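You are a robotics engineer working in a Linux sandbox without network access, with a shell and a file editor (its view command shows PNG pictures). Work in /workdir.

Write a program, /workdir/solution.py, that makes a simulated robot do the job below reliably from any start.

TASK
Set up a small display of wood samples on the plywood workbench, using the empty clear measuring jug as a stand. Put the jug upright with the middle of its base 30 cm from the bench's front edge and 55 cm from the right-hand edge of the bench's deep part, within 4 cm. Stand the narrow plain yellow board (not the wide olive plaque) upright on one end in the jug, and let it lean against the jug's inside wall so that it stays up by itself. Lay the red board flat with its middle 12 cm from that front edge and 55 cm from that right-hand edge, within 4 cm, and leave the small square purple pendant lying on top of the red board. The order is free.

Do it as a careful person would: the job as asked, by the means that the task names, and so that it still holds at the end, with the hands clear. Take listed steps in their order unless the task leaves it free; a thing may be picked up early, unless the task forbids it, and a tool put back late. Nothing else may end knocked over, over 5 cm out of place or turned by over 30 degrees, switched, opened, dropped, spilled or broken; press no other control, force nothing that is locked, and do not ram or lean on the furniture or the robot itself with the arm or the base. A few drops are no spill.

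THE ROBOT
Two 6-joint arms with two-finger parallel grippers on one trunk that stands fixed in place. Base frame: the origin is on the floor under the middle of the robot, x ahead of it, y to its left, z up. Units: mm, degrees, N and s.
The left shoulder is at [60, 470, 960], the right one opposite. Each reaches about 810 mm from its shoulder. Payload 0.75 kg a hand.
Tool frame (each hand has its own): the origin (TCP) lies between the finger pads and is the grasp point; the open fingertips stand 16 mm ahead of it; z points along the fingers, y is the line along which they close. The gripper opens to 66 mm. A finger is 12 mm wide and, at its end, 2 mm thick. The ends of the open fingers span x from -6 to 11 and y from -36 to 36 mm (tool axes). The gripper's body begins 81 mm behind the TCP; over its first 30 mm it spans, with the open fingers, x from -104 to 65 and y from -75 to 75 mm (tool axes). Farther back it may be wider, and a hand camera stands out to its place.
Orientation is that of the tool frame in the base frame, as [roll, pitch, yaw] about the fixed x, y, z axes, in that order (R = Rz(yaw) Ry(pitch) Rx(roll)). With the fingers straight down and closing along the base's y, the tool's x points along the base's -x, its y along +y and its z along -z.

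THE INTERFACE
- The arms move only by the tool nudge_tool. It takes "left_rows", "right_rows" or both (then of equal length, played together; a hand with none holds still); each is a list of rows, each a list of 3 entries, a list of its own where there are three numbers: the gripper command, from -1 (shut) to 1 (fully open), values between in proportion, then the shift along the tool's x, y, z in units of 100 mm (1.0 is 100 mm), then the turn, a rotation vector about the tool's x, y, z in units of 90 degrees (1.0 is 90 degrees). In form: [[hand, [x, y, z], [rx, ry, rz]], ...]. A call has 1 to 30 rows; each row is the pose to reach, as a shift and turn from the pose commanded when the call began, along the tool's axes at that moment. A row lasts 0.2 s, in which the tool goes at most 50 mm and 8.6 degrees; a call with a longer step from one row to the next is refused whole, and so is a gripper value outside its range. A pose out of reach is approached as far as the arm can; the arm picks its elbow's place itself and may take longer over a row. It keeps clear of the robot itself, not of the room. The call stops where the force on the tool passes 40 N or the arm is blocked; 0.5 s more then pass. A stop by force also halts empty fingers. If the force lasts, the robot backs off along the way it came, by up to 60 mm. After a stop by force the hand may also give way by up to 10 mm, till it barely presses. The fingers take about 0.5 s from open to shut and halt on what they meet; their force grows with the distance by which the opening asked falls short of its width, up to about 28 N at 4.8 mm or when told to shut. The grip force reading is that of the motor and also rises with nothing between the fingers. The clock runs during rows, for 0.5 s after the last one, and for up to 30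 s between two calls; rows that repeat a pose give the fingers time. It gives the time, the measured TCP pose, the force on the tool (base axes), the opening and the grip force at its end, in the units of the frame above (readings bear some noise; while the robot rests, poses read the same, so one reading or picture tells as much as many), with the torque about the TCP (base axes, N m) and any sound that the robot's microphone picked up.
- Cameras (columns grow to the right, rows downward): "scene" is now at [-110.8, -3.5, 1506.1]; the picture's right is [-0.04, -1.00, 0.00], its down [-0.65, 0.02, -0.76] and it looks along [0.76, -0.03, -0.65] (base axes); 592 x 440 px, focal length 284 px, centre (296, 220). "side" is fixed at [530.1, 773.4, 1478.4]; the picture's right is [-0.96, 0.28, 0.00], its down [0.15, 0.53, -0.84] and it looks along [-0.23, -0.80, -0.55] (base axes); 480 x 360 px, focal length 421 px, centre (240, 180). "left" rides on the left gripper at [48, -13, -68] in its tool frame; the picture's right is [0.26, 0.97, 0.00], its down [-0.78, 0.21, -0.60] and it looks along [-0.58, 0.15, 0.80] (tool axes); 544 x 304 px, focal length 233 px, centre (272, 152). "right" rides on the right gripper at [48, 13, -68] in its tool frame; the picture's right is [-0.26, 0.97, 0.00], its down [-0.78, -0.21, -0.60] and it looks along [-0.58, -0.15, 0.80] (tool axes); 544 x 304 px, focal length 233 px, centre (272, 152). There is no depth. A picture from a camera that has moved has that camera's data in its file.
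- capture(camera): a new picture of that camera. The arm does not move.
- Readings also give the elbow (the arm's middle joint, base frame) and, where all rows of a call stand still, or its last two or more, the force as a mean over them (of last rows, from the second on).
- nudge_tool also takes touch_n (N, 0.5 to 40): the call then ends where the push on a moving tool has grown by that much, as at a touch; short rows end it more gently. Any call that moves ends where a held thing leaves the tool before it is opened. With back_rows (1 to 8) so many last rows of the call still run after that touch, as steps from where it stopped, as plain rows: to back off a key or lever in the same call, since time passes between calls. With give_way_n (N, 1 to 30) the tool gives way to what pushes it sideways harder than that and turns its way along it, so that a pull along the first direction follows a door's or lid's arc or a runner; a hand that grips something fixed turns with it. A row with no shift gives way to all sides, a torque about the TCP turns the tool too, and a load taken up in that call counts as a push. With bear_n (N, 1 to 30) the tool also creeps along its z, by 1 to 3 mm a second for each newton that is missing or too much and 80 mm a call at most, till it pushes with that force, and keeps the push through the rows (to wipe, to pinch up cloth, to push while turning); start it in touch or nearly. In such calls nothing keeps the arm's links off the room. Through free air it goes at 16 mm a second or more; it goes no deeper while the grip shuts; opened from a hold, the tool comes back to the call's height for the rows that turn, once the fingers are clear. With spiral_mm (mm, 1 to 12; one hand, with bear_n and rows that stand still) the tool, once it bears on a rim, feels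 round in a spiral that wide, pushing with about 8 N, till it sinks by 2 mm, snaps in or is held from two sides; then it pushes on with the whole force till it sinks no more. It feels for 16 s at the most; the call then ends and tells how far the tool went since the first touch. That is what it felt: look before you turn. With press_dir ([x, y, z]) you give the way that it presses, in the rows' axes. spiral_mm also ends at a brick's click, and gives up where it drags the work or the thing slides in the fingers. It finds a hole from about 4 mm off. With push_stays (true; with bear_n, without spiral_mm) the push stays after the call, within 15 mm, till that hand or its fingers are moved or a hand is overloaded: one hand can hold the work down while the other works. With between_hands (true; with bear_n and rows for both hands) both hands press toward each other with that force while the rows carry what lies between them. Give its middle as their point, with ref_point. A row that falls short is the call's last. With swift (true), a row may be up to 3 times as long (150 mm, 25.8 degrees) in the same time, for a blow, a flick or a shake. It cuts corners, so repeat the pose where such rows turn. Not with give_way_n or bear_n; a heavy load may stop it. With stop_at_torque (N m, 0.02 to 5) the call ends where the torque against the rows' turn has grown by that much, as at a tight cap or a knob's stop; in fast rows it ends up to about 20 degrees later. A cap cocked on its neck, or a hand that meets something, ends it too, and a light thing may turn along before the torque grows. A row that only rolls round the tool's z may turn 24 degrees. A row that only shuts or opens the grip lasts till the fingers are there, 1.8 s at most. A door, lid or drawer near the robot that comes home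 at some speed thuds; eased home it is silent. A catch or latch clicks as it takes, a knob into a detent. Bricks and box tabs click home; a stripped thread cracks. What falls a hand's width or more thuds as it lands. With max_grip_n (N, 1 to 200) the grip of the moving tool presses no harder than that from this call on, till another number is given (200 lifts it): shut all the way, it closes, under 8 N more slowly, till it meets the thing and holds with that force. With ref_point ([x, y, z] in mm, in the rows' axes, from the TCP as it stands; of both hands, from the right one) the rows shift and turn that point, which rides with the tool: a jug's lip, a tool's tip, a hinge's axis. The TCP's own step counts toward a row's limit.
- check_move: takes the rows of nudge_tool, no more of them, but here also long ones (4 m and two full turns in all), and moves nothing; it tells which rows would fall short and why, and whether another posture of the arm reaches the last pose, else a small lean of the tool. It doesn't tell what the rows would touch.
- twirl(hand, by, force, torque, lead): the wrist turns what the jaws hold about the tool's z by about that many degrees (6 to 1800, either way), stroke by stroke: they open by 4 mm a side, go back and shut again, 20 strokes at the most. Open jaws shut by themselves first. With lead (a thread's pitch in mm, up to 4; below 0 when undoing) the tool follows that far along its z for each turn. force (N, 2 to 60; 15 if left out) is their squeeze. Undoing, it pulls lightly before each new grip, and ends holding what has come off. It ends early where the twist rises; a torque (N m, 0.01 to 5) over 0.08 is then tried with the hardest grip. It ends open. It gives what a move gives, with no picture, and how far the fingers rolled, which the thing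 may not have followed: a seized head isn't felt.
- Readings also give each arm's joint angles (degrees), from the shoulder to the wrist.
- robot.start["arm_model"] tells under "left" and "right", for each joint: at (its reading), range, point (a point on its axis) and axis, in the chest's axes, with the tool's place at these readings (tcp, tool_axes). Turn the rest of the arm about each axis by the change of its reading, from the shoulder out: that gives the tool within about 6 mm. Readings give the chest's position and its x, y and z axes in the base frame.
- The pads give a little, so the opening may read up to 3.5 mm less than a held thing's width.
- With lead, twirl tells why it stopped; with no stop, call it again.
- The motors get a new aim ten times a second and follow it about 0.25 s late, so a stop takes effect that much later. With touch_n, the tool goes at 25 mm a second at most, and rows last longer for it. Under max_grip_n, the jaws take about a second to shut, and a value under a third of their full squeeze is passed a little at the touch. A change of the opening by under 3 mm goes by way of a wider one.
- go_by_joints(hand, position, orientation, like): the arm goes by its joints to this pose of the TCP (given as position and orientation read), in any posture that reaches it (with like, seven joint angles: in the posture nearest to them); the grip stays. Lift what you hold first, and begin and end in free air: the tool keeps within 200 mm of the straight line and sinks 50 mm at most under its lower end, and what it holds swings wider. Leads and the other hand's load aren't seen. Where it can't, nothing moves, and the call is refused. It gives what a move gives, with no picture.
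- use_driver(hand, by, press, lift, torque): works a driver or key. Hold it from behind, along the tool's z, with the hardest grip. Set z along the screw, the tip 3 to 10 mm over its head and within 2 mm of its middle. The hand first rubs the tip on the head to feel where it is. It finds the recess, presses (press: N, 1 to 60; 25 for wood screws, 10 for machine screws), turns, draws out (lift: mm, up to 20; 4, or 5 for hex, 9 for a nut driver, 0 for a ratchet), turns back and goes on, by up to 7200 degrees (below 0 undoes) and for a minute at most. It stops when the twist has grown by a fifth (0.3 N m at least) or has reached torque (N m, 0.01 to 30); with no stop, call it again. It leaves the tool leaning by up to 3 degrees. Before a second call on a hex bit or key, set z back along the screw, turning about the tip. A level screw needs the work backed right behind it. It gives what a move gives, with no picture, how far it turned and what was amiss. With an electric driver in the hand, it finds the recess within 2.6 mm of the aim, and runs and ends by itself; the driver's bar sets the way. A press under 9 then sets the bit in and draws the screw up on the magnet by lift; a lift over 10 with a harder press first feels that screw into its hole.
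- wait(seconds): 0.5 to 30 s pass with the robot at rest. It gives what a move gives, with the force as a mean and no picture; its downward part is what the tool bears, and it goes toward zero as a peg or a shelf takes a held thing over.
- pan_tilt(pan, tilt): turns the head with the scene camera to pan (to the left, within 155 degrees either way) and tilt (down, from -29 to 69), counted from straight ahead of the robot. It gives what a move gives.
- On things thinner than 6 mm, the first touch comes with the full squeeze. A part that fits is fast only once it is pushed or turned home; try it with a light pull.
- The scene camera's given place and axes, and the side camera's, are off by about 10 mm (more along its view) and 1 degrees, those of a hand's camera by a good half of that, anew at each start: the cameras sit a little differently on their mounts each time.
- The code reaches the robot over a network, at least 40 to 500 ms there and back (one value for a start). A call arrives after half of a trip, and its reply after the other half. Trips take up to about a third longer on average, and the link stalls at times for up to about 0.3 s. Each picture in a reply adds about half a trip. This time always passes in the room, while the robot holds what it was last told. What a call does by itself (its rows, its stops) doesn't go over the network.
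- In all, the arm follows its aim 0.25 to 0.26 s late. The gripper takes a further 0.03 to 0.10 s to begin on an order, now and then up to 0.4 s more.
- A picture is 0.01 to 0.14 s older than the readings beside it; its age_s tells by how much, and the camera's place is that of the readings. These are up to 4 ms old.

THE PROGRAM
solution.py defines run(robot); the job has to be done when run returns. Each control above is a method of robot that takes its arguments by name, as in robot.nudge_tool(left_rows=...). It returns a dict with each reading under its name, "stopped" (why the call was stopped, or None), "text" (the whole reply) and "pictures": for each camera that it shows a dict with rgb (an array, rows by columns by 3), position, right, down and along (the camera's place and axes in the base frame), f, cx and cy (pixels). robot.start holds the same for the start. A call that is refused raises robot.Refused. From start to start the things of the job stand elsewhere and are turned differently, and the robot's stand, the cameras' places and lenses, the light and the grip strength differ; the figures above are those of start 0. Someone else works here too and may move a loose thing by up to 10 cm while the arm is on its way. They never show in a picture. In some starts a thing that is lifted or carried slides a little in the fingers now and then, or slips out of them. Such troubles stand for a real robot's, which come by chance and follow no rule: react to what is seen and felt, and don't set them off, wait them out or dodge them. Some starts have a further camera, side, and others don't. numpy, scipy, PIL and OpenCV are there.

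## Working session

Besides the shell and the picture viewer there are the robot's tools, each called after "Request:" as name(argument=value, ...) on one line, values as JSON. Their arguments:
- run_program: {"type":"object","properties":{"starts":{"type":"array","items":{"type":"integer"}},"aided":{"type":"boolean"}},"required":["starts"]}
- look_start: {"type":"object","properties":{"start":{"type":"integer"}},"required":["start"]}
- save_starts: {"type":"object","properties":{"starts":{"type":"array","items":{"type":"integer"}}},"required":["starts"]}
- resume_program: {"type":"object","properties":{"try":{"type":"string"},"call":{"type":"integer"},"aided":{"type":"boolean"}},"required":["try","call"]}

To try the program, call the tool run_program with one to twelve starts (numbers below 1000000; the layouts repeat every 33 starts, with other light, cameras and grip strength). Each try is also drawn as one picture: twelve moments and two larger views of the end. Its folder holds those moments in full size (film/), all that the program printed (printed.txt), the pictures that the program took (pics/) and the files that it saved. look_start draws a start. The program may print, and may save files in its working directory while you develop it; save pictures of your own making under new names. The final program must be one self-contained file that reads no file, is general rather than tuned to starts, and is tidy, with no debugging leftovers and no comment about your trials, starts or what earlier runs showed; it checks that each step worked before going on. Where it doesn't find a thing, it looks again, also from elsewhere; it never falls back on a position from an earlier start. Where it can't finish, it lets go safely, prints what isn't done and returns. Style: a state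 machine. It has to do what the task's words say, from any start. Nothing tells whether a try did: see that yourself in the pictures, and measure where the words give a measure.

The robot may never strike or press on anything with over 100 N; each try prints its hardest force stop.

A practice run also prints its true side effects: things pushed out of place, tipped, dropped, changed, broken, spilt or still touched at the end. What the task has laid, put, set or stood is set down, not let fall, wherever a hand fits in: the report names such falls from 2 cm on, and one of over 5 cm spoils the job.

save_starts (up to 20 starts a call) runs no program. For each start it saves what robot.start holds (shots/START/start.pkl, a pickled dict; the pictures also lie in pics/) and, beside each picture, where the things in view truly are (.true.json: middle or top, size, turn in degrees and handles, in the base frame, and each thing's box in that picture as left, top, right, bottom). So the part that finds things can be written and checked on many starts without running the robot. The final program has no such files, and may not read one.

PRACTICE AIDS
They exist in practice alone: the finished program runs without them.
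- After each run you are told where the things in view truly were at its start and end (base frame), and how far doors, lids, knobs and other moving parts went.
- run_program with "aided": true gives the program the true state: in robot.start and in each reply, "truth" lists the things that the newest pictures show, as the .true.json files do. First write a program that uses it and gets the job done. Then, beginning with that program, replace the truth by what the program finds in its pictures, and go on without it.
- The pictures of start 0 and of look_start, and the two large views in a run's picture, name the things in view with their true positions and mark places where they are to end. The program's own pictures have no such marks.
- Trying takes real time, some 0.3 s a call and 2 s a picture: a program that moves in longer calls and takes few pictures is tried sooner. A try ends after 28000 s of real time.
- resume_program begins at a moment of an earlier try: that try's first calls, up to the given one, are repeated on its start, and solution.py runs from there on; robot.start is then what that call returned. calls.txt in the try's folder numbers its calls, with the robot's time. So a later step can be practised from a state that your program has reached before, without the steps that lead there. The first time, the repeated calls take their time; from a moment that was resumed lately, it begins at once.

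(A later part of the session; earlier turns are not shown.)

```bash
cd /workdir; ls; ls src dev runs; wc -l src/*.py; cat dev/build.sh; cat dev/rec.py
```

```text
__pycache__
dev
pics
runs
shots
solution.py
src
start0
tools_list.py
tools_mont.py
v
dev:
an1.py
an10.py
an11.py
an2.py
an3.py
an4.py
an5.py
an6.py
an7.py
an8.py
an9.py
base.py
bn.py
build.sh
cal
cal.py
design.py
e1.py
e2.py
e3.py
e4.py
e5.py
ed.py
err.pkl
f1.py
f2.py
f3.py
fing.py
jg.py
jg2.py
jg3.py
jugposes.pkl
jugviews.pkl
kin.py
load.py
m.py
map.py
pl.py
rec.py
sl.py
t1.py
t2.py
views0.pkl
vis.py
z.py

runs:
002_start0
003_start0
003_start1
003_start11
004_start0
004_start3
005_start1
005_start10
005_start12
005_start14
005_start16
005_start18
005_start19
005_start2
005_start4
005_start5
005_start7
005_start8
006_start0
007_start0
007_start3
007_start4
007_start5
008_start0
008_start7
009_start0
009_start7
010_start33
010_start7

src:
00_head.py
10_geometry.py
20_kinematics.py
30_cameras.py
35_bench.py
40_calibration.py
50_slabs.py
55_jug.py
60_arm.py
70_planner.py
75_display.py
80_job.py
   14 src/00_head.py
  115 src/10_geometry.py
   86 src/20_kinematics.py
  143 src/30_cameras.py
   61 src/35_bench.py
  155 src/40_calibration.py
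  157 src/50_slabs.py
  120 src/55_jug.py
  156 src/60_arm.py
  169 src/70_planner.py
  114 src/75_display.py
  369 src/80_job.py
 1659 total
cd /workdir
if [ "$1" = final ]; then cat src/[0-9]*.py > solution.py; else (cat src/[0-9]*.py; echo "VERB=${1:-0}"; cat dev/rec.py; [ -n "$2" ] && cat $2) > solution.py; fi
python -m py_compile solution.py && wc -l solution.py

# ======== development recorder
import pickle as _pk, time as _tm, traceback as _tb
np.set_printoptions(precision=1,suppress=True,linewidth=220)
_LOG=[]; _ST={'job':None,'truth':{},'n':0}
def _ps(p):
    if p is None: return 'None'
    return f'{p.p} yaw {heading(p.R[:,0]):.0f} up {np.round(p.R[2],2).tolist()}'
def _wrap(cls,name,after=None,before=None):
    f=getattr(cls,name)
    def g(self,*a,**k):
        if before: before(self,*a,**k)
        r=f(self,*a,**k)
        if after: after(r,self,*a,**k)
        return r
    g.__name__=name; setattr(cls,name,g)
class _Rob:
    def __init__(s,r): s._r=r; s.start=r.start; s.Refused=r.Refused
    def __getattr__(s,n):
        f=getattr(s._r,n)
        def g(**k):
            r=f(**k); _ST['n']+=1
            if r.get('truth'): _ST['truth']={t['name'].split()[0]:t for t in r['truth']}
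            if r.get('stopped'): print('   STOP',_ST['n'],r['stopped'])
            return r
        return g
def _state(name):
    def b(j): print(f'[{_ST["n"]} t{j.rig.readings["time"]:.0f}] {name}',j.thing.name if j.thing and name in('choose','recover') else '')
    return b
for _n in ('choose','grip','carry','lower','release','recover','take_stock'): _wrap(Job,_n,before=_state(_n))
def _view(v,self,*a):
    j=_ST['job']; v.n=_ST['n']
    if j.display: _LOG.append(dict(n=v.n,view=v,truth=dict(_ST['truth']),poses={t.name:t.pose for t in j.display.things},hold=j.hold,load=j.arm and j.arm.load and j.arm.load.name,bench=j.bench))
_wrap(Arm,'look',after=_view); _wrap(Rig,'look',after=_view)
_K={'jug':'measuring','yellow board':'yellow','red board':'red','pendant':'purple'}
def _tr(th):
    t=_ST['truth'].get(_K[th.name])
    if not t: return ''
    return f'TRUE {t["centre"]} yaw {t["yaw"]} tilt {t["tilt"]}'
def _lk(r,th,views,pose): _ST['lk']=r; _LOG.append(dict(fit=th.name,n=getattr(views[0],'n',0),pose=pose,lk=r))
_wrap(Slab,'likeness',after=_lk); _wrap(Jug,'likeness',after=_lk)
def _sp(r,j,th,views):
    if VERB or not r or _ST['lk']<.75: print('   spot',th.name,views[0].n,r,f'{_ST["lk"]:.2f}',_ps(th.pose),_tr(th))
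_wrap(Job,'spot',after=_sp)
_wrap(Job,'examine',after=lambda r,j,th:print('   examine',j.arm.name,f'{_ST["lk"]:.2f}',_ps(th.pose),_tr(th)))
_wrap(Job,'confirm',after=lambda r,j,th,tol:VERB and print('   confirm',f'{_ST["lk"]:.2f}',_ps(th.pose),_tr(th)))
_wrap(Job,'choose',after=lambda r,j:r.__name__=='approach' and print('   plan',j.thing.name,j.arm.name,'hold',j.grasp.hold.p,j.grasp.hold.R[:,2].round(2).tolist(),'goal',_ps(j.goal.pose)))
def _sh(r,j):
    d=j.grasp.hold.inv()@j.hold
    print('   hold',f'{_ST["lk"]:.2f} w {j.arm.opening}',d.p,to_rotvec(d.R),'est',_ps(j.arm.pose@j.hold.inv()),_tr(j.thing))
_wrap(Job,'see_hold',after=_sh)
def _gs(r,j,tool,*a,**k):
    if VERB>1: print('   straight',j.arm.pose.p-tool.p,to_rotvec(j.arm.pose.R@tool.R.T),j.rig.readings[j.arm.name+'_force'])
_wrap(Job,'go_straight',after=_gs)
def run(robot):
    j=_ST['job']=Job(_Rob(robot))
    try: j.run()
    except Exception: print(_tb.format_exc())
    finally:
        P=lambda p:None if p is None else (p.R,p.p)
        out=[]
        for e in _LOG:
            if 'view' in e:
                v=e['view']; E=v.eye; c=v.camera()
                out.append(dict(n=e['n'],rgb=v.rgb,cam=P(c.pose),f=c.f,centre=c.centre,hand=E.links is not None,in_tool=P(E.in_tool().pose) if E.links else None,opening=v.opening,wood=E.wood,truth=e['truth'],poses={k:P(p) for k,p in e['poses'].items()},hold=P(e['hold']),load=e['load'],bench=(e['bench'].corner,e['bench'].turn,e['bench'].z)))
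            else: out.append(dict(e,pose=P(e['pose'])))
        _pk.dump(out,open('log.pkl','wb'))
```

```bash
cd /workdir; cat src/00_head.py src/10_geometry.py src/20_kinematics.py src/30_cameras.py
```

```text
"""Set up a display of wood samples on the workbench."""

import math
from collections import Counter, namedtuple
from functools import cached_property, lru_cache
from itertools import product

import cv2
import numpy as np
from scipy.ndimage import map_coordinates
from scipy.optimize import least_squares, minimize
from scipy.spatial.transform import Rotation

BENCH_HEIGHT = 900.0

# ---------------------------------------------------------------- geometry

UP = np.array([0.0, 0.0, 1.0])
FINGERS_DOWN = np.diag([-1.0, 1.0, -1.0])


def rot_x(degrees):
    c, s = math.cos(math.radians(degrees)), math.sin(math.radians(degrees))
    return np.array([[1, 0, 0], [0, c, -s], [0, s, c]])


def rot_y(degrees):
    c, s = math.cos(math.radians(degrees)), math.sin(math.radians(degrees))
    return np.array([[c, 0, s], [0, 1, 0], [-s, 0, c]])


def rot_z(degrees):
    c, s = math.cos(math.radians(degrees)), math.sin(math.radians(degrees))
    return np.array([[c, -s, 0], [s, c, 0], [0, 0, 1]])


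def from_rotvec(degrees):
    return cv2.Rodrigues(np.radians(np.asarray(degrees, float)))[0]


def to_rotvec(matrix):
    return Rotation.from_matrix(matrix).as_rotvec(degrees=True)


def unit(v):
    return v / np.maximum(np.linalg.norm(v, axis=-1, keepdims=True), 1e-9)


def heading(v):
    return math.degrees(math.atan2(v[1], v[0]))


def wrap(degrees, period=360.0):
    return (degrees + period / 2) % period - period / 2


def ramp(value, zero, one):
    return np.clip((value - zero) / (one - zero), 0, 1)


def blur(image, sigma):
    return cv2.GaussianBlur(image, (0, 0), sigma)


def sample(image, pixels):
    """Bilinear values of a one-channel image at (column, row) places."""
    return map_coordinates(image, [pixels[..., 1], pixels[..., 0]], order=1, mode="nearest")


class Pose:
    """A rigid placement: axes R and origin p."""

    def __init__(self, R=np.eye(3), p=(0, 0, 0)):
        self.R, self.p = np.array(R, float), np.array(p, float)

    def __matmul__(self, other):
        return Pose(self.R @ other.R, self.p + self.R @ other.p)

    def __call__(self, points):
        return np.asarray(points) @ self.R.T + self.p

    def inv(self):
        return Pose(self.R.T, -self.R.T @ self.p)

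    def shifted(self, by):
        return Pose(self.R, self.p + by)

    def raised(self, by):
        return Pose(self.R, self.p + UP * by)

    def nudged(self, change):
        """Shifted and turned along its own axes by (x, y, z, rx, ry, rz)."""
        return self @ Pose(from_rotvec(change[3:]), change[:3])

    def swung(self, pivot, change):
        """Carried along with a pivot that is nudged."""
        return pivot.nudged(change) @ pivot.inv() @ self

    def toward(self, other, share):
        return Pose(self.R @ from_rotvec(share * to_rotvec(self.R.T @ other.R)),
                    self.p + share * (other.p - self.p))

    def gap(self, other):
        """Distance and angle to another pose."""
        cosine = (np.trace(self.R.T @ other.R) - 1) / 2
        return np.linalg.norm(self.p - other.p), math.degrees(math.acos(min(1.0, max(-1.0, cosine))))


class Camera:
    """A pinhole camera; the pose's axes are the picture's right, its down and the line of sight."""

    def __init__(self, pose, f, centre):
        self.pose, self.f, self.centre = pose, f, centre

    def depth(self, points):
        return (points - self.pose.p) @ self.pose.R[:, 2]

    def project(self, points):
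        local = (points - self.pose.p) @ self.pose.R
        return self.centre + self.f * local[..., :2] / np.maximum(local[..., 2:], 1.0)

    def rays(self, pixels):
        slope = (pixels - self.centre) / self.f
        return np.concatenate([slope, np.ones_like(slope[..., :1])], -1) @ self.pose.R.T

    def on_level(self, pixels, z):
        """Where the pixels' rays meet the level plane at height z."""
        rays = self.rays(pixels)
        return self.pose.p + rays * (z - self.pose.p[2]) / np.minimum(rays[..., 2:], -1e-3)

# ---------------------------------------------------------------- arm kinematics

JOINTS = [0, 1, 3, 4, 5, 6]             # the six that move, of the seven that are read


class Linkage:
    """One arm's links, with the errors of its readings as calibrated."""

    spread = np.array([0.8, 0.8, 0.8, 2.5, 2.5, 2.5,            # joint offsets, degrees
                       1.0, 1.0, 1.0,                           # shoulder place, mm
                       0.3, 0.3, 0.3])                          # sag at shoulder, elbow, wrist, degrees

    def __init__(self, model, chest):
        point = np.array(model["point"], float)
        self.shoulder = point[1] + chest
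        self.sign = float(np.sign(model["axis"][0][2]))
        self.limits = np.array(model["range"], float)[JOINTS]
        self.upper = np.linalg.norm(point[3] - point[1])
        self.fore = np.linalg.norm(point[5] - point[3])
        self.hand = np.linalg.norm(np.array(model["tcp"]) - point[5])
        elbow = rot_z(-self.sign * model["at"][0]) @ (point[3] - point[1])
        self.crook = math.degrees(math.atan2(elbow[0], elbow[2])) - model["at"][1]
        self.errors = np.zeros(len(self.spread))

    def chain(self, q):
        """Elbow, wrist and tool pose that joint readings q stand for."""
        waist = rot_z(self.sign * q[0])
        elbow = self.shoulder + self.upper * (waist @ rot_y(q[1] + self.crook))[:, 2]
        forearm = waist @ rot_y(q[1] + q[2])
        wrist = elbow + self.fore * forearm[:, 2]
        R = forearm @ rot_z(self.sign * q[3]) @ rot_y(q[4]) @ rot_z(self.sign * q[5])
        return elbow, wrist, Pose(R, wrist + self.hand * R[:, 2])

    def read_pose(self, q):
        return self.chain(q)[2]

    def loads(self, q):
        """Gravity's torque on shoulder, elbow and wrist, as shares of that with the arm held level."""
        upper, fore = math.radians(q[1] + self.crook), math.radians(q[1] + q[2])
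        roll, bend = math.radians(q[3]), math.radians(q[4])
        hand = math.sin(fore) * math.cos(bend) + math.cos(fore) * math.cos(roll) * math.sin(bend)
        wrist = math.sin(fore) * math.cos(roll) * math.cos(bend) + math.cos(fore) * math.sin(bend)
        elbow = 0.84 * math.sin(fore) + 0.16 * hand
        return np.array([0.6 * math.sin(upper) + 0.4 * elbow, elbow, wrist])

    def bias(self, q):
        bias = self.errors[:6].copy()
        bias[[1, 2, 4]] += self.errors[9:12] * self.loads(q)
        return bias

    def true_pose(self, q):
        return self.read_pose(q + self.bias(q)).shifted(self.errors[6:9])

    def readings_for(self, pose, near=None):
        """Joint readings at which the tool truly has this pose, or None."""
        pose = pose.shifted(-self.errors[6:9])
        q = self.solve(pose, near)
        return None if q is None else q - self.bias(q - self.bias(q))

    def solve(self, pose, near=None):
        """Elbow-up joint angles for a pose; the wrist is bent down, or as in the posture near."""
        wrist = pose.p - self.hand * pose.R[:, 2] - self.shoulder
        out, span = math.hypot(wrist[0], wrist[1]), np.linalg.norm(wrist)
        if not 100 < span < self.upper + self.fore - 0.5:
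            return None
        bend = math.acos((span ** 2 - self.upper ** 2 - self.fore ** 2) / (2 * self.upper * self.fore))
        lift = math.acos((span ** 2 + self.upper ** 2 - self.fore ** 2) / (2 * self.upper * span))
        waist = heading(wrist)
        shoulder = math.degrees(math.atan2(out, wrist[2]) - lift) - self.crook
        elbow = math.degrees(bend) + self.crook
        W = (rot_z(waist) @ rot_y(shoulder + elbow)).T @ pose.R
        roll, pitch, spin = heading(W[:, 2]), math.degrees(math.acos(np.clip(W[2, 2], -1, 1))), heading([-W[2, 0], W[2, 1]])
        options = [np.array([self.sign * waist, shoulder, elbow, self.sign * wrap(roll + turn), way * pitch,
                             self.sign * wrap(spin + turn)]) for turn, way in ((0, 1), (180, -1))]
        return options[0] if near is None else min(options, key=lambda q: np.abs(q - near).sum())

    def bend(self, q):
        """Degrees that the elbow lacks of being straight."""
        return q[2] - self.crook

    def margin(self, q):
        """Degrees to the nearest joint limit; a nearly straight elbow counts as one."""
        if q is None:
            return -math.inf
        return min((q - self.limits[:, 0]).min(), (self.limits[:, 1] - q).min(), self.bend(q) - 12)

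# ---------------------------------------------------------------- cameras and pictures

# Outline of a finger as its hand's camera sees it (tool axes, fingers 66 mm apart): a point of the back's edge,
# the tip's outer corner and two inner ones, a point of the pad's edge.
FINGER_OUTLINE = np.array([[15.6, 47.55, -15], [9.1, 34.92, 16], [9.1, 32.68, 16], [-0.5, 32.68, 16], [-11.5, 35.66, -15]])
FULL_OPENING = 66.0


def stated_pose(picture):
    axes = np.array([picture["right"], picture["down"], picture["along"]], float).T
    return Pose(Rotation.from_matrix(axes).as_matrix(), picture["position"])


def find_edges(image, pixels, normals, reach):
    """Along each normal, the place of the image's steepest rise within reach, and that rise per pixel."""
    steps = np.arange(-reach - 1, reach + 1.01, 0.5)
    profile = sample(image, pixels[:, None] + steps[None, :, None] * normals[:, None])
    rise = profile[:, 2:] - profile[:, :-2]
    rows, peak = np.arange(len(pixels)), rise[:, 1:-1].argmax(1) + 1
    before, top, after = rise[rows, peak - 1], rise[rows, peak], rise[rows, peak + 1]
    fine = np.clip(0.5 * (before - after) / np.minimum(before - 2 * top + after, -1e-9), -1, 1)
    return pixels + normals * (steps[peak + 1] + 0.5 * fine)[:, None], top


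class Eye:
    """One camera of the robot, with the error of its mount as calibrated."""

    def __init__(self, picture, links=None, tool=None):
        self.f, self.centre = picture["f"], np.array([picture["cx"], picture["cy"]]) - 0.5
        self.links = links
        self.mount = tool.inv() @ stated_pose(picture) if links else None
        self.errors = np.zeros(6)
        self.spread = np.array([4, 4, 6, 0.5, 0.5, 0.5] if links else [8, 8, 14, 0.8, 0.8, 0.8], float)
        self.finger_edges = None
        self.wood = None                        # the bench's colour in this camera

    def in_tool(self):
        return Camera(self.mount.nudged(self.errors), self.f, self.centre)

    def finger_points(self):
        """Pixels along the outline of the open fingertips, and its outward normals."""
        camera, pixels, normals = self.in_tool(), [], []
        for side in (1, -1):
            corner = camera.project(FINGER_OUTLINE * [1, side, 1])
            for a, b, shares in ((0, 1, np.linspace(0.05, 0.95, 14)), (2, 3, np.linspace(0.15, 0.85, 6)),
                                 (3, 4, np.linspace(0.05, 0.95, 14))):
                along = corner[b] - corner[a]
                normal = unit(np.array([along[1], -along[0]]))
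                normal *= np.sign(normal @ (corner[a] - corner[[0, 1, 3, 4]].mean(0)))
                pixels.append(corner[a] + shares[:, None] * along)
                normals.append(np.tile(normal, (len(shares), 1)))
        return np.vstack(pixels), np.vstack(normals)

    def finger_mask(self, shape, opening):
        """The two wedges of a picture that the fingers may hide."""
        mask = np.zeros(shape, np.uint8)
        for side in (1, -1):
            corner = self.in_tool().project((FINGER_OUTLINE - [0, (FULL_OPENING - opening) / 2, 0]) * [1, side, 1])
            wedge = [corner[1] + 2000 * unit(corner[0] - corner[1]), *corner[1:4], corner[3] + 2000 * unit(corner[4] - corner[3])]
            cv2.fillPoly(mask, [np.round(wedge).astype(np.int32)], 1)
        return cv2.dilate(mask, np.ones((9, 9)))

    def finger_misfit(self):
        found, normals, good = self.finger_edges
        return ((self.finger_points()[0] - found) * normals).sum(1)[good]

    def fit_mount(self, images):
        """Find the mount's error from the dark, open fingers in pictures of the bright bench."""
        red = blur(np.median([image[..., 0] for image in images], axis=0).astype(np.float32), 0.7)
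        coarse = blur(np.minimum(red, 110), 2)
        shifts = np.mgrid[-44:45:2, -44:45:2].reshape(2, -1).T[:, None]
        tries = []
        for ahead in range(-15, 16, 5):
            self.errors = np.array([0, 0, ahead, 0, 0, 0.0])
            pixels, normals = self.finger_points()
            contrast = (sample(coarse, pixels + 4 * normals + shifts) - sample(coarse, pixels - 4 * normals + shifts)).mean(1)
            tries.append((contrast.max(), pixels + shifts[contrast.argmax()], normals))
        _, pixels, normals = max(tries, key=lambda entry: entry[0])
        self.finger_edges = pixels, normals, np.ones(len(pixels), bool)

        def misfit(errors):
            self.errors = errors
            return np.r_[self.finger_misfit(), 0.5 * errors / self.spread]

        for reach in (8, 4, 3, None):
            self.errors = least_squares(misfit, self.errors, loss="cauchy", f_scale=(reach or 3) / 6).x
            if reach:
                pixels, normals = self.finger_points()
                found, rise = find_edges(red, pixels, normals, reach)
                self.finger_edges = found, normals, rise > 6
        return (np.abs(self.finger_misfit()) < 0.8).sum() > 0.6 * len(pixels)


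class View:
    """A picture, with what is needed to tell where it was taken from."""

    def __init__(self, picture, eye, q=None, opening=FULL_OPENING):
        self.rgb = np.asarray(picture["rgb"])[..., :3]
        self.eye, self.q, self.opening = eye, q, opening
        self.stated = stated_pose(picture)
        self.size = np.array(self.rgb.shape[1::-1])
        self.smooth = blur(self.rgb.astype(np.float32), 0.7) + 2
        self.errors = np.zeros(6 if eye.links else 0)           # of this one reading of the joints
        self.spread = np.full(len(self.errors), 0.08)

    def camera(self):
        eye = self.eye
        pose = eye.links.true_pose(self.q + self.errors) @ eye.mount if eye.links else self.stated
        return Camera(pose.nudged(eye.errors), eye.f, eye.centre)

    def within(self, pixels, border=3):
        return ((pixels >= border) & (pixels < self.size - 1 - border)).all(-1)

    @cached_property
    def clear(self):
        """1 where no finger is in the way."""
        shape = self.rgb.shape[:2]
        return 1 - self.eye.finger_mask(shape, self.opening).astype(np.float32) if self.eye.links else np.ones(shape, np.float32)

    @cached_property
    def tones(self):
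        """How much redder and bluer, against its green, and how much brighter than the bench each pixel is (logs)."""
        r, g, b = np.moveaxis(np.log((self.smooth + 4) / (self.eye.wood + 4)), -1, 0)
        return r - g, b - g, g

    def shows(self, points):
        """Which of these points are in the picture and not behind a finger."""
        camera = self.camera()
        pixels = camera.project(points)
        return self.within(pixels) & (camera.depth(points) > 20) & (sample(self.clear, pixels) > 0.99)

    def hidden_share(self, points):
        """How many of these points are out of the picture or have a black arm in their line of sight."""
        dark = cv2.dilate((self.smooth.max(-1) < 0.3 * self.eye.wood.max()).astype(np.float32), np.ones((3, 3)))
        return np.mean(~self.shows(points) | (sample(dark, self.camera().project(points)) > 0.5))

    def from_above(self, image, grid):
        """An image of this view laid onto a grid of points, and where it is known."""
        camera = self.camera()
        pixels = camera.project(grid).astype(np.float32)
        known = (cv2.remap(self.clear, pixels, None, cv2.INTER_LINEAR) > 0.99) & (camera.depth(grid) > 20)
        return cv2.remap(image, pixels, None, cv2.INTER_LINEAR), known.astype(np.float32)
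```

```bash
cd /workdir; cat src/70_planner.py src/75_display.py
```

```text
# ---------------------------------------------------------------- planning

Goal = namedtuple("Goal", "pose drop cost")             # drop: the straight way down into the pose, mm
Plan = namedtuple("Plan", "arm grasp goal")
LIFT, BACK_OFF = 25.0, 60.0                             # mm that a thing is lifted, and that the open hand keeps off


@lru_cache(maxsize=None)
def hand_points(opening):
    """Points on the fingers and on the gripper's body with its camera (tool axes)."""
    depth = np.array([16, 8, 0, -8, -16, -25, -35, -47, -60, -72])
    left, right, back = (np.interp(-depth, [-16, 15, 60, 81], values) for values in
                         ([-3, -12, -27, -30], [10, 16, 25, 30], [3, 15, 33, 36]))
    fingers = [[x, side * (opening / 2 + y), z] for z, a, b, c in zip(depth, left, right, back) for side in (1, -1)
               for x in np.linspace(a, b, 3) for y in np.linspace(0, c, 2 + int(c / 9))]
    body = np.array(list(product(np.linspace(-104, 65, 15), np.linspace(-75, 75, 13), (-81, -96, -111))))
    body = body[(body[:, 2] == -81) | (np.abs(body[:, 1]) == 75) | (np.abs(body[:, 0] + 19.5) > 84)]
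    camera = list(product((40, 52, 65), np.linspace(-36, 36, 7), (-60, -72)))
    wrist = around(50.0, np.arange(0, 360, 30), np.arange(-130, -231, -25.0)[:, None])
    return np.array(fingers), np.vstack([body, camera, wrist])


def backed_off(tool):
    """Where the open hand is before it grips at this pose, and after it has let go."""
    return tool.shifted(BACK_OFF * unit(0.6 * UP - tool.R[:, 2]))


class Planner:
    """Chooses arm, grip and way so that all is within reach and nothing else is touched."""

    def __init__(self, arms, bench, things):
        self.arms, self.bench, self.things = arms, bench, things
        self.failures = []                      # (thing, plan) for each move that went wrong

    @staticmethod
    def posture(arm, tool):
        """Joint readings for a pose of the tool, away from the limits and from a straight wrist, or None."""
        q = arm.links.readings_for(tool)
        return q if arm.links.margin(q) > 3 and q[4] > 14 and abs(q[3]) < 140 else None

    def strain(self, arm, *tools):
        """How awkward the worst of these poses is; infinite if one is out of reach."""
        worst = 0.0
        for tool in tools:
            q = self.posture(arm, tool)
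            if q is None:
                return math.inf
            worst = max(worst, (max(0, 20 - arm.links.margin(q)) / 11) ** 2 + (max(0, 54 - arm.links.bend(q)) / 12) ** 2
                        + (max(0, 35 - q[4]) / 14) ** 2 + (q[3] / 130) ** 2)
        return worst

    def line(self, arm, start, end):
        """Joint readings along the straight way between two poses, or None."""
        count = 1 + int(max(np.array(start.gap(end)) / (12, 6)))
        path = [self.posture(arm, start.toward(end, k / count)) for k in range(count + 1)]
        if any(q is None for q in path) or np.abs(np.diff(path, axis=0)).max() > 25:
            return None
        return path

    def clearance(self, points, but=()):
        """The least distance of these points from the things."""
        return min([thing.distance(points).min() for thing in self.things if thing.pose and thing not in but] + [200.0])

    def crowding(self, tool, opening, thing, pose, drop=0.0):
        """How tight it is for the hand around the thing at this pose, and on the way; infinite if it would touch."""
        fingers, body = hand_points(opening)
        if tool(body)[:, 2].min() < self.bench.z + 18:
            return math.inf
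        stops = [tool, tool.toward(backed_off(tool), 0.4), backed_off(tool), tool.raised(drop / 4), tool.raised(drop)]
        base = pose(thing.skin)[:, 2].min()
        beneath = [other for other in self.things if other.pose and other.pose(other.skin)[:, 2].max() < base + 3]
        room = min(self.clearance(np.vstack([stop(fingers) for stop in stops]), [thing] + beneath),
                   self.clearance(np.vstack([stop(body) for stop in stops]), [thing]) - 6,
                   thing.distance((thing.pose @ pose.inv() @ tool)(body)).min())
        return math.inf if room < 3.5 else (max(0, 18 - room) / 7) ** 2

    def pick_cost(self, arm, thing, pose, grasp):
        tool = pose @ grasp.hold
        repeats = sum(failed is thing and plan.arm is arm and max(plan.grasp.hold.gap(grasp.hold)) < 8
                      for failed, plan in self.failures)
        cost = grasp.cost + repeats ** 2 + self.strain(arm, tool, tool.raised(LIFT), backed_off(tool))
        return cost if cost == math.inf else cost + self.crowding(tool, grasp.opening, thing, pose, LIFT)

    def best_goal(self, arm, thing, hold, opening, goals, start=None, bound=math.inf):
        """The cheapest goal for this hold, and its cost; a long way round for the wrist from start counts too."""
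        options = []
        for goal in goals:
            tool = goal.pose @ hold
            cost = goal.cost + self.strain(arm, tool, tool.raised(goal.drop), backed_off(tool))
            if cost < bound:
                turn = 0 if start is None else np.abs(self.posture(arm, tool) - start)[3:].sum()
                options.append((cost + (turn / 300) ** 2, goal))
        best = None
        for cost, goal in sorted(options, key=lambda option: option[0]):
            if cost < bound:
                tool = goal.pose @ hold
                cost += self.crowding(tool, opening, thing, goal.pose, goal.drop)
                if cost < bound and self.line(arm, tool.raised(goal.drop), tool):
                    best, bound = goal, cost
        return best, bound

    def transfer(self, thing, grasps, goals):
        """The cheapest plan that takes the thing to one of the goals, or None, and its cost."""
        pose, best, bound = thing.pose, None, math.inf
        picks = [(self.pick_cost(arm, thing, pose, grasp), arm, grasp) for arm in self.arms for grasp in grasps]
        for cost, arm, grasp in sorted(picks, key=lambda pick: pick[0]):
            if cost < bound:
                goal, more = self.best_goal(arm, thing, grasp.hold, grasp.opening, goals,
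                                            self.posture(arm, pose @ grasp.hold), bound - cost)
                if goal:
                    best, bound = Plan(arm, grasp, goal), cost + more
        return best, bound

    def relay(self, thing, grasps, goals, spots):
        """A plan that takes the thing to one of the spots from which it can reach a goal, and the cost of both legs."""
        onward = [(self.best_goal(arm, thing, grasp.hold, grasp.opening, goals)[1] + grasp.cost, arm, grasp)
                  for arm in self.arms for grasp in grasps]
        onward = sorted((leg for leg in onward if leg[0] < math.inf), key=lambda leg: leg[0])[:5]
        halts = [spot._replace(cost=spot.cost + cost + self.pick_cost(arm, thing, spot.pose, grasp._replace(cost=0)))
                 for spot in spots for cost, arm, grasp in onward]
        return self.transfer(thing, thing.grasps(), sorted(halts, key=lambda halt: halt.cost)[:250])

    def lifted(self, arm, q, by):
        """The posture with the hand so much higher, drawn in if the arm is too short for that, or None."""
        tool = arm.links.true_pose(q)
        inward = unit((arm.links.shoulder - tool.p + 200 * tool.R[:, 2]) * [1, 1, 0])
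        for drawn in range(0, 200, 10):
            higher = arm.links.readings_for(tool.raised(by).shifted(inward * drawn), q)
            if (arm.links.margin(higher) > 1 and arm.links.bend(higher) > min(STRETCHED + 6, arm.links.bend(q) - 1)
                    and higher[4] > 8 and np.abs(higher - q).max() < 100):
                return higher
        return None

    def route(self, arm, start, end, hold=None):
        """A free way between two postures, as low as the things allow, or None; hold is that on the arm's load."""
        points = np.vstack(hand_points(round(arm.opening)) + ((hold.inv()(arm.load.skin),) if arm.load else ()))
        count = 3 + int(np.abs(end - start).max() / 4)
        direct = list(np.linspace(start, end, count))
        lows = np.array([arm.links.true_pose(q)(points)[:, 2].min() - self.bench.z for q in direct])
        ends = [arm.links.true_pose(q)(points) for q in (start, end)]
        rooms = [self.clearance(cloud, [arm.load]) for cloud in ends]

        def free(q):
            cloud = arm.links.true_pose(q)(points)
            gone = [np.linalg.norm((cloud - there)[:, :2], axis=1).max() for there in ends]
            return self.clearance(cloud, [arm.load]) > min(20, *(room - 2 + 0.2 * far for room, far in zip(rooms, gone)))

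        for cruise in ((25, 45, 80, 150, 200) if arm.load else (150, 70, 200)):
            rises = np.maximum(np.maximum(np.linspace(lows[0], lows[-1], count), cruise) - lows, 0)
            steps = ([(start, by) for by in np.arange(0, rises[0], 15)] + list(zip(direct, rises))
                     + [(end, by) for by in np.arange(0, rises[-1], 15)[::-1]])
            path = [q if by < 1 else self.lifted(arm, q, by) for q, by in steps]
            if all(q is not None and free(q) for q in path) and np.abs(np.diff(path, axis=0)).max() < 40:
                return path
        return None

    def viewpoints(self, target, distance):
        """Arms and postures from which a hand's camera sees the target over the fingers, the easiest first."""
        options = []
        for arm, lean, spin in product(self.arms, (0, 20, 40, 55), (0, 45, -45, 90, -90)):
            R = rot_z(heading(target - arm.links.shoulder)) @ rot_y(-lean) @ rot_z(spin) @ FINGERS_DOWN
            camera = arm.eye.in_tool()
            tool = Pose(R, target - R @ (camera.pose.p + distance * unit(camera.rays(camera.centre - [0, 65]))))
            cost = self.strain(arm, tool) + (lean / 25) ** 2 + (spin / 100) ** 2
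            cloud = tool(np.vstack(hand_points(FULL_OPENING)))
            if cost < math.inf and cloud[:, 2].min() > self.bench.z + 60 and self.clearance(cloud) > 35:
                options.append((cost, arm, self.posture(arm, tool)))
        return [option[1:] for option in sorted(options, key=lambda option: option[0])]

# ---------------------------------------------------------------- the display that is asked for

class Display:
    """The four things, where they are to go, and whether they are there."""

    JUG_SPOT, RED_SPOT = (300.0, 550.0), (120.0, 550.0)         # from the front edge and from the right-hand edge
    TOLERANCE = 25.0                                            # leaves room for the error of measuring
    LEAN, SIDEWAYS = 13.0, 3.0                                  # of the yellow board when it is let go, degrees

    def __init__(self, bench):
        self.bench, self.jug = bench, Jug()
        self.yellow, self.red, self.pendant = make_slabs()
        self.things = [self.jug, self.yellow, self.red, self.pendant]
        self.stand = {self.yellow: self.jug, self.pendant: self.red}

    def off_spot(self, thing, spot):
        return np.linalg.norm((thing.pose.p - self.bench.spot(*spot))[:2])

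    def on_stand(self, thing, pose):
        """Whether at this pose the yellow board stands on one end in the jug, or the pendant lies on the red board."""
        stand = self.stand.get(thing)
        if not (pose and stand and stand.pose):
            return False
        if thing is self.yellow:
            foot = stand.pose.inv()(pose([-80 * np.sign(pose.R[2, 0]), 0, 0]))
            return abs(pose.R[2, 0]) > 0.85 and np.linalg.norm(foot[:2]) < 36 and foot[2] < 25
        return pose.p[2] > stand.pose.p[2] + 6 and stand.distance(pose.raised(-12).p) < -2

    def is_done(self, thing):
        if thing.pose is None:
            return False
        if thing is self.jug:
            return self.off_spot(thing, self.JUG_SPOT) < self.TOLERANCE
        if thing is self.red:
            return self.off_spot(thing, self.RED_SPOT) < self.TOLERANCE and abs(thing.pose.R[2, 2]) > 0.98
        if not self.on_stand(thing, thing.pose):
            return False
        if thing is self.yellow:
            points = thing.pose(thing.skin)
            return self.jug.distance(points[points[:, 2] > self.bench.z + 60]).min() < 7
        middle = self.red.pose.inv()(thing.pose.p)
        return abs(middle[0]) < 55 and abs(middle[1]) < 17

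    def find(self, thing, views, near=None):
        """A thing's likeliest pose, on the bench or on its stand, and the likeness."""
        tries, stand = [thing.find(views, self.bench, near=near)], self.stand.get(thing)
        if stand and stand.pose and (near is None or np.linalg.norm((near - stand.pose.p)[:2]) < 200):
            if thing is self.yellow:
                starts = sorted((self.leaning(azimuth, face) for azimuth in range(0, 360, 30) for face in (1, -1)),
                                key=lambda pose: -thing.likeness(views[:1], pose))
                poses = [thing.fit(views, start, LOOSE) for start in starts[:5]]
            else:
                poses = [thing.find(views, self.bench, stand.thickness, stand.pose.p)[0]]
            tries += [(pose, thing.likeness(views[:1], pose) + 0.1) for pose in poses if self.on_stand(thing, pose)]
        return max(tries, key=lambda entry: entry[1])

    def flat_on(self, thing, place, turn):
        """The thing's pose at a place, with the face up that is the upper one now."""
        if thing is self.jug:
            return Pose(rot_z(turn), place)
        rests = thing.rests if abs(thing.pose.R[2, 0]) < 0.7 else thing.rests[:2]
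        return thing.resting(rot_z(turn) @ max(rests, key=lambda rest: rest[2] @ thing.pose.R[2]), place)

    def leaning(self, azimuth, face):
        """The yellow board on its narrow end in the jug, its top just short of the rim at this azimuth."""
        board, jug = self.yellow, self.jug
        R = rot_z(azimuth) @ rot_y(self.LEAN) @ rot_z(0 if face > 0 else 180) @ rot_y(90) @ rot_z(-self.SIDEWAYS)
        pose = board.resting(R, jug.pose.p + UP * jug.FLOOR)
        points, toward = pose(board.skin) - jug.pose.p, rot_z(azimuth)[:, 0]
        at_rim = points[np.abs(points[:, 2] - jug.HEIGHT + 3) < 4]
        ahead, aside = at_rim @ toward, at_rim @ np.cross(UP, toward)
        centring = -(aside.max() + aside.min()) / 2
        room = np.sqrt((jug.radius(jug.HEIGHT) - 4.5) ** 2 - (aside + centring) ** 2) - ahead
        return pose.shifted(room.min() * toward + centring * np.cross(UP, toward))

    def goals(self, thing):
        bench = self.bench
        if thing is self.jug:                                   # its handle best points away from the robot
            return [Goal(Pose(rot_z(turn), bench.spot(*self.JUG_SPOT)), LIFT, (turn / 120) ** 2) for turn in range(-140, 141, 10)]
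        if thing is self.yellow:
            return [Goal(self.leaning(azimuth, face), self.jug.HEIGHT + 15, 0.0)
                    for azimuth in range(0, 360, 10) for face in (1, -1)]
        if thing is self.red:                                   # it best lies along the front edge
            return [Goal(self.flat_on(thing, bench.spot(*self.RED_SPOT), bench.turn + turn), LIFT, math.cos(math.radians(turn)) ** 2)
                    for turn in range(0, 360, 10)]
        top = self.red.pose.p + UP * self.red.thickness / 2
        return [Goal(self.flat_on(thing, top, turn), LIFT, 0.0) for turn in range(0, 360, 15)]

    def grasps(self, thing):
        """The grips with which a thing can be brought to its goal: the yellow board is taken at its wide end."""
        if thing is self.yellow:
            return thing.grasps(stations=(-60,))
        return thing.grasps()

    def in_the_way(self, thing, goal):
        """The things that ride on this one or are too near to the goal, but for the stand that belongs there."""
        points = np.vstack([goal.pose(thing.skin), goal.pose.raised(8)(thing.skin)])
        others = [other for other in self.things if other.pose and other not in (thing, self.stand.get(thing))]
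        return [other for other in others
                if (self.stand.get(other) is thing and self.on_stand(other, other.pose))
                or other.distance(points).min() < 12 or np.linalg.norm((other.pose.p - goal.pose.p)[:2]) < 40]

    def spots(self, thing, near):
        """Free places on the bench for a thing meanwhile, clear of the display's own places; the nearer the better."""
        found, kept = [], [self.bench.spot(*self.JUG_SPOT), self.bench.spot(*self.RED_SPOT)]
        others = [other for other in self.things if other.pose and other is not thing]
        for back, left, turn in product(range(70, 321, 60), range(100, 901, 70), range(0, 360, 30)):
            pose = self.flat_on(thing, self.bench.spot(back, left), turn)
            points = pose(thing.skin)
            if (self.bench.bears(points, 25).all() and all(other.distance(points).min() > 45 for other in others)
                    and all(np.linalg.norm((points - place)[:, :2], axis=1).min() > 70 for place in kept)):
                found.append(Goal(pose, LIFT, (np.linalg.norm((pose.p - near)[:2]) / 250) ** 2))
        return found
```

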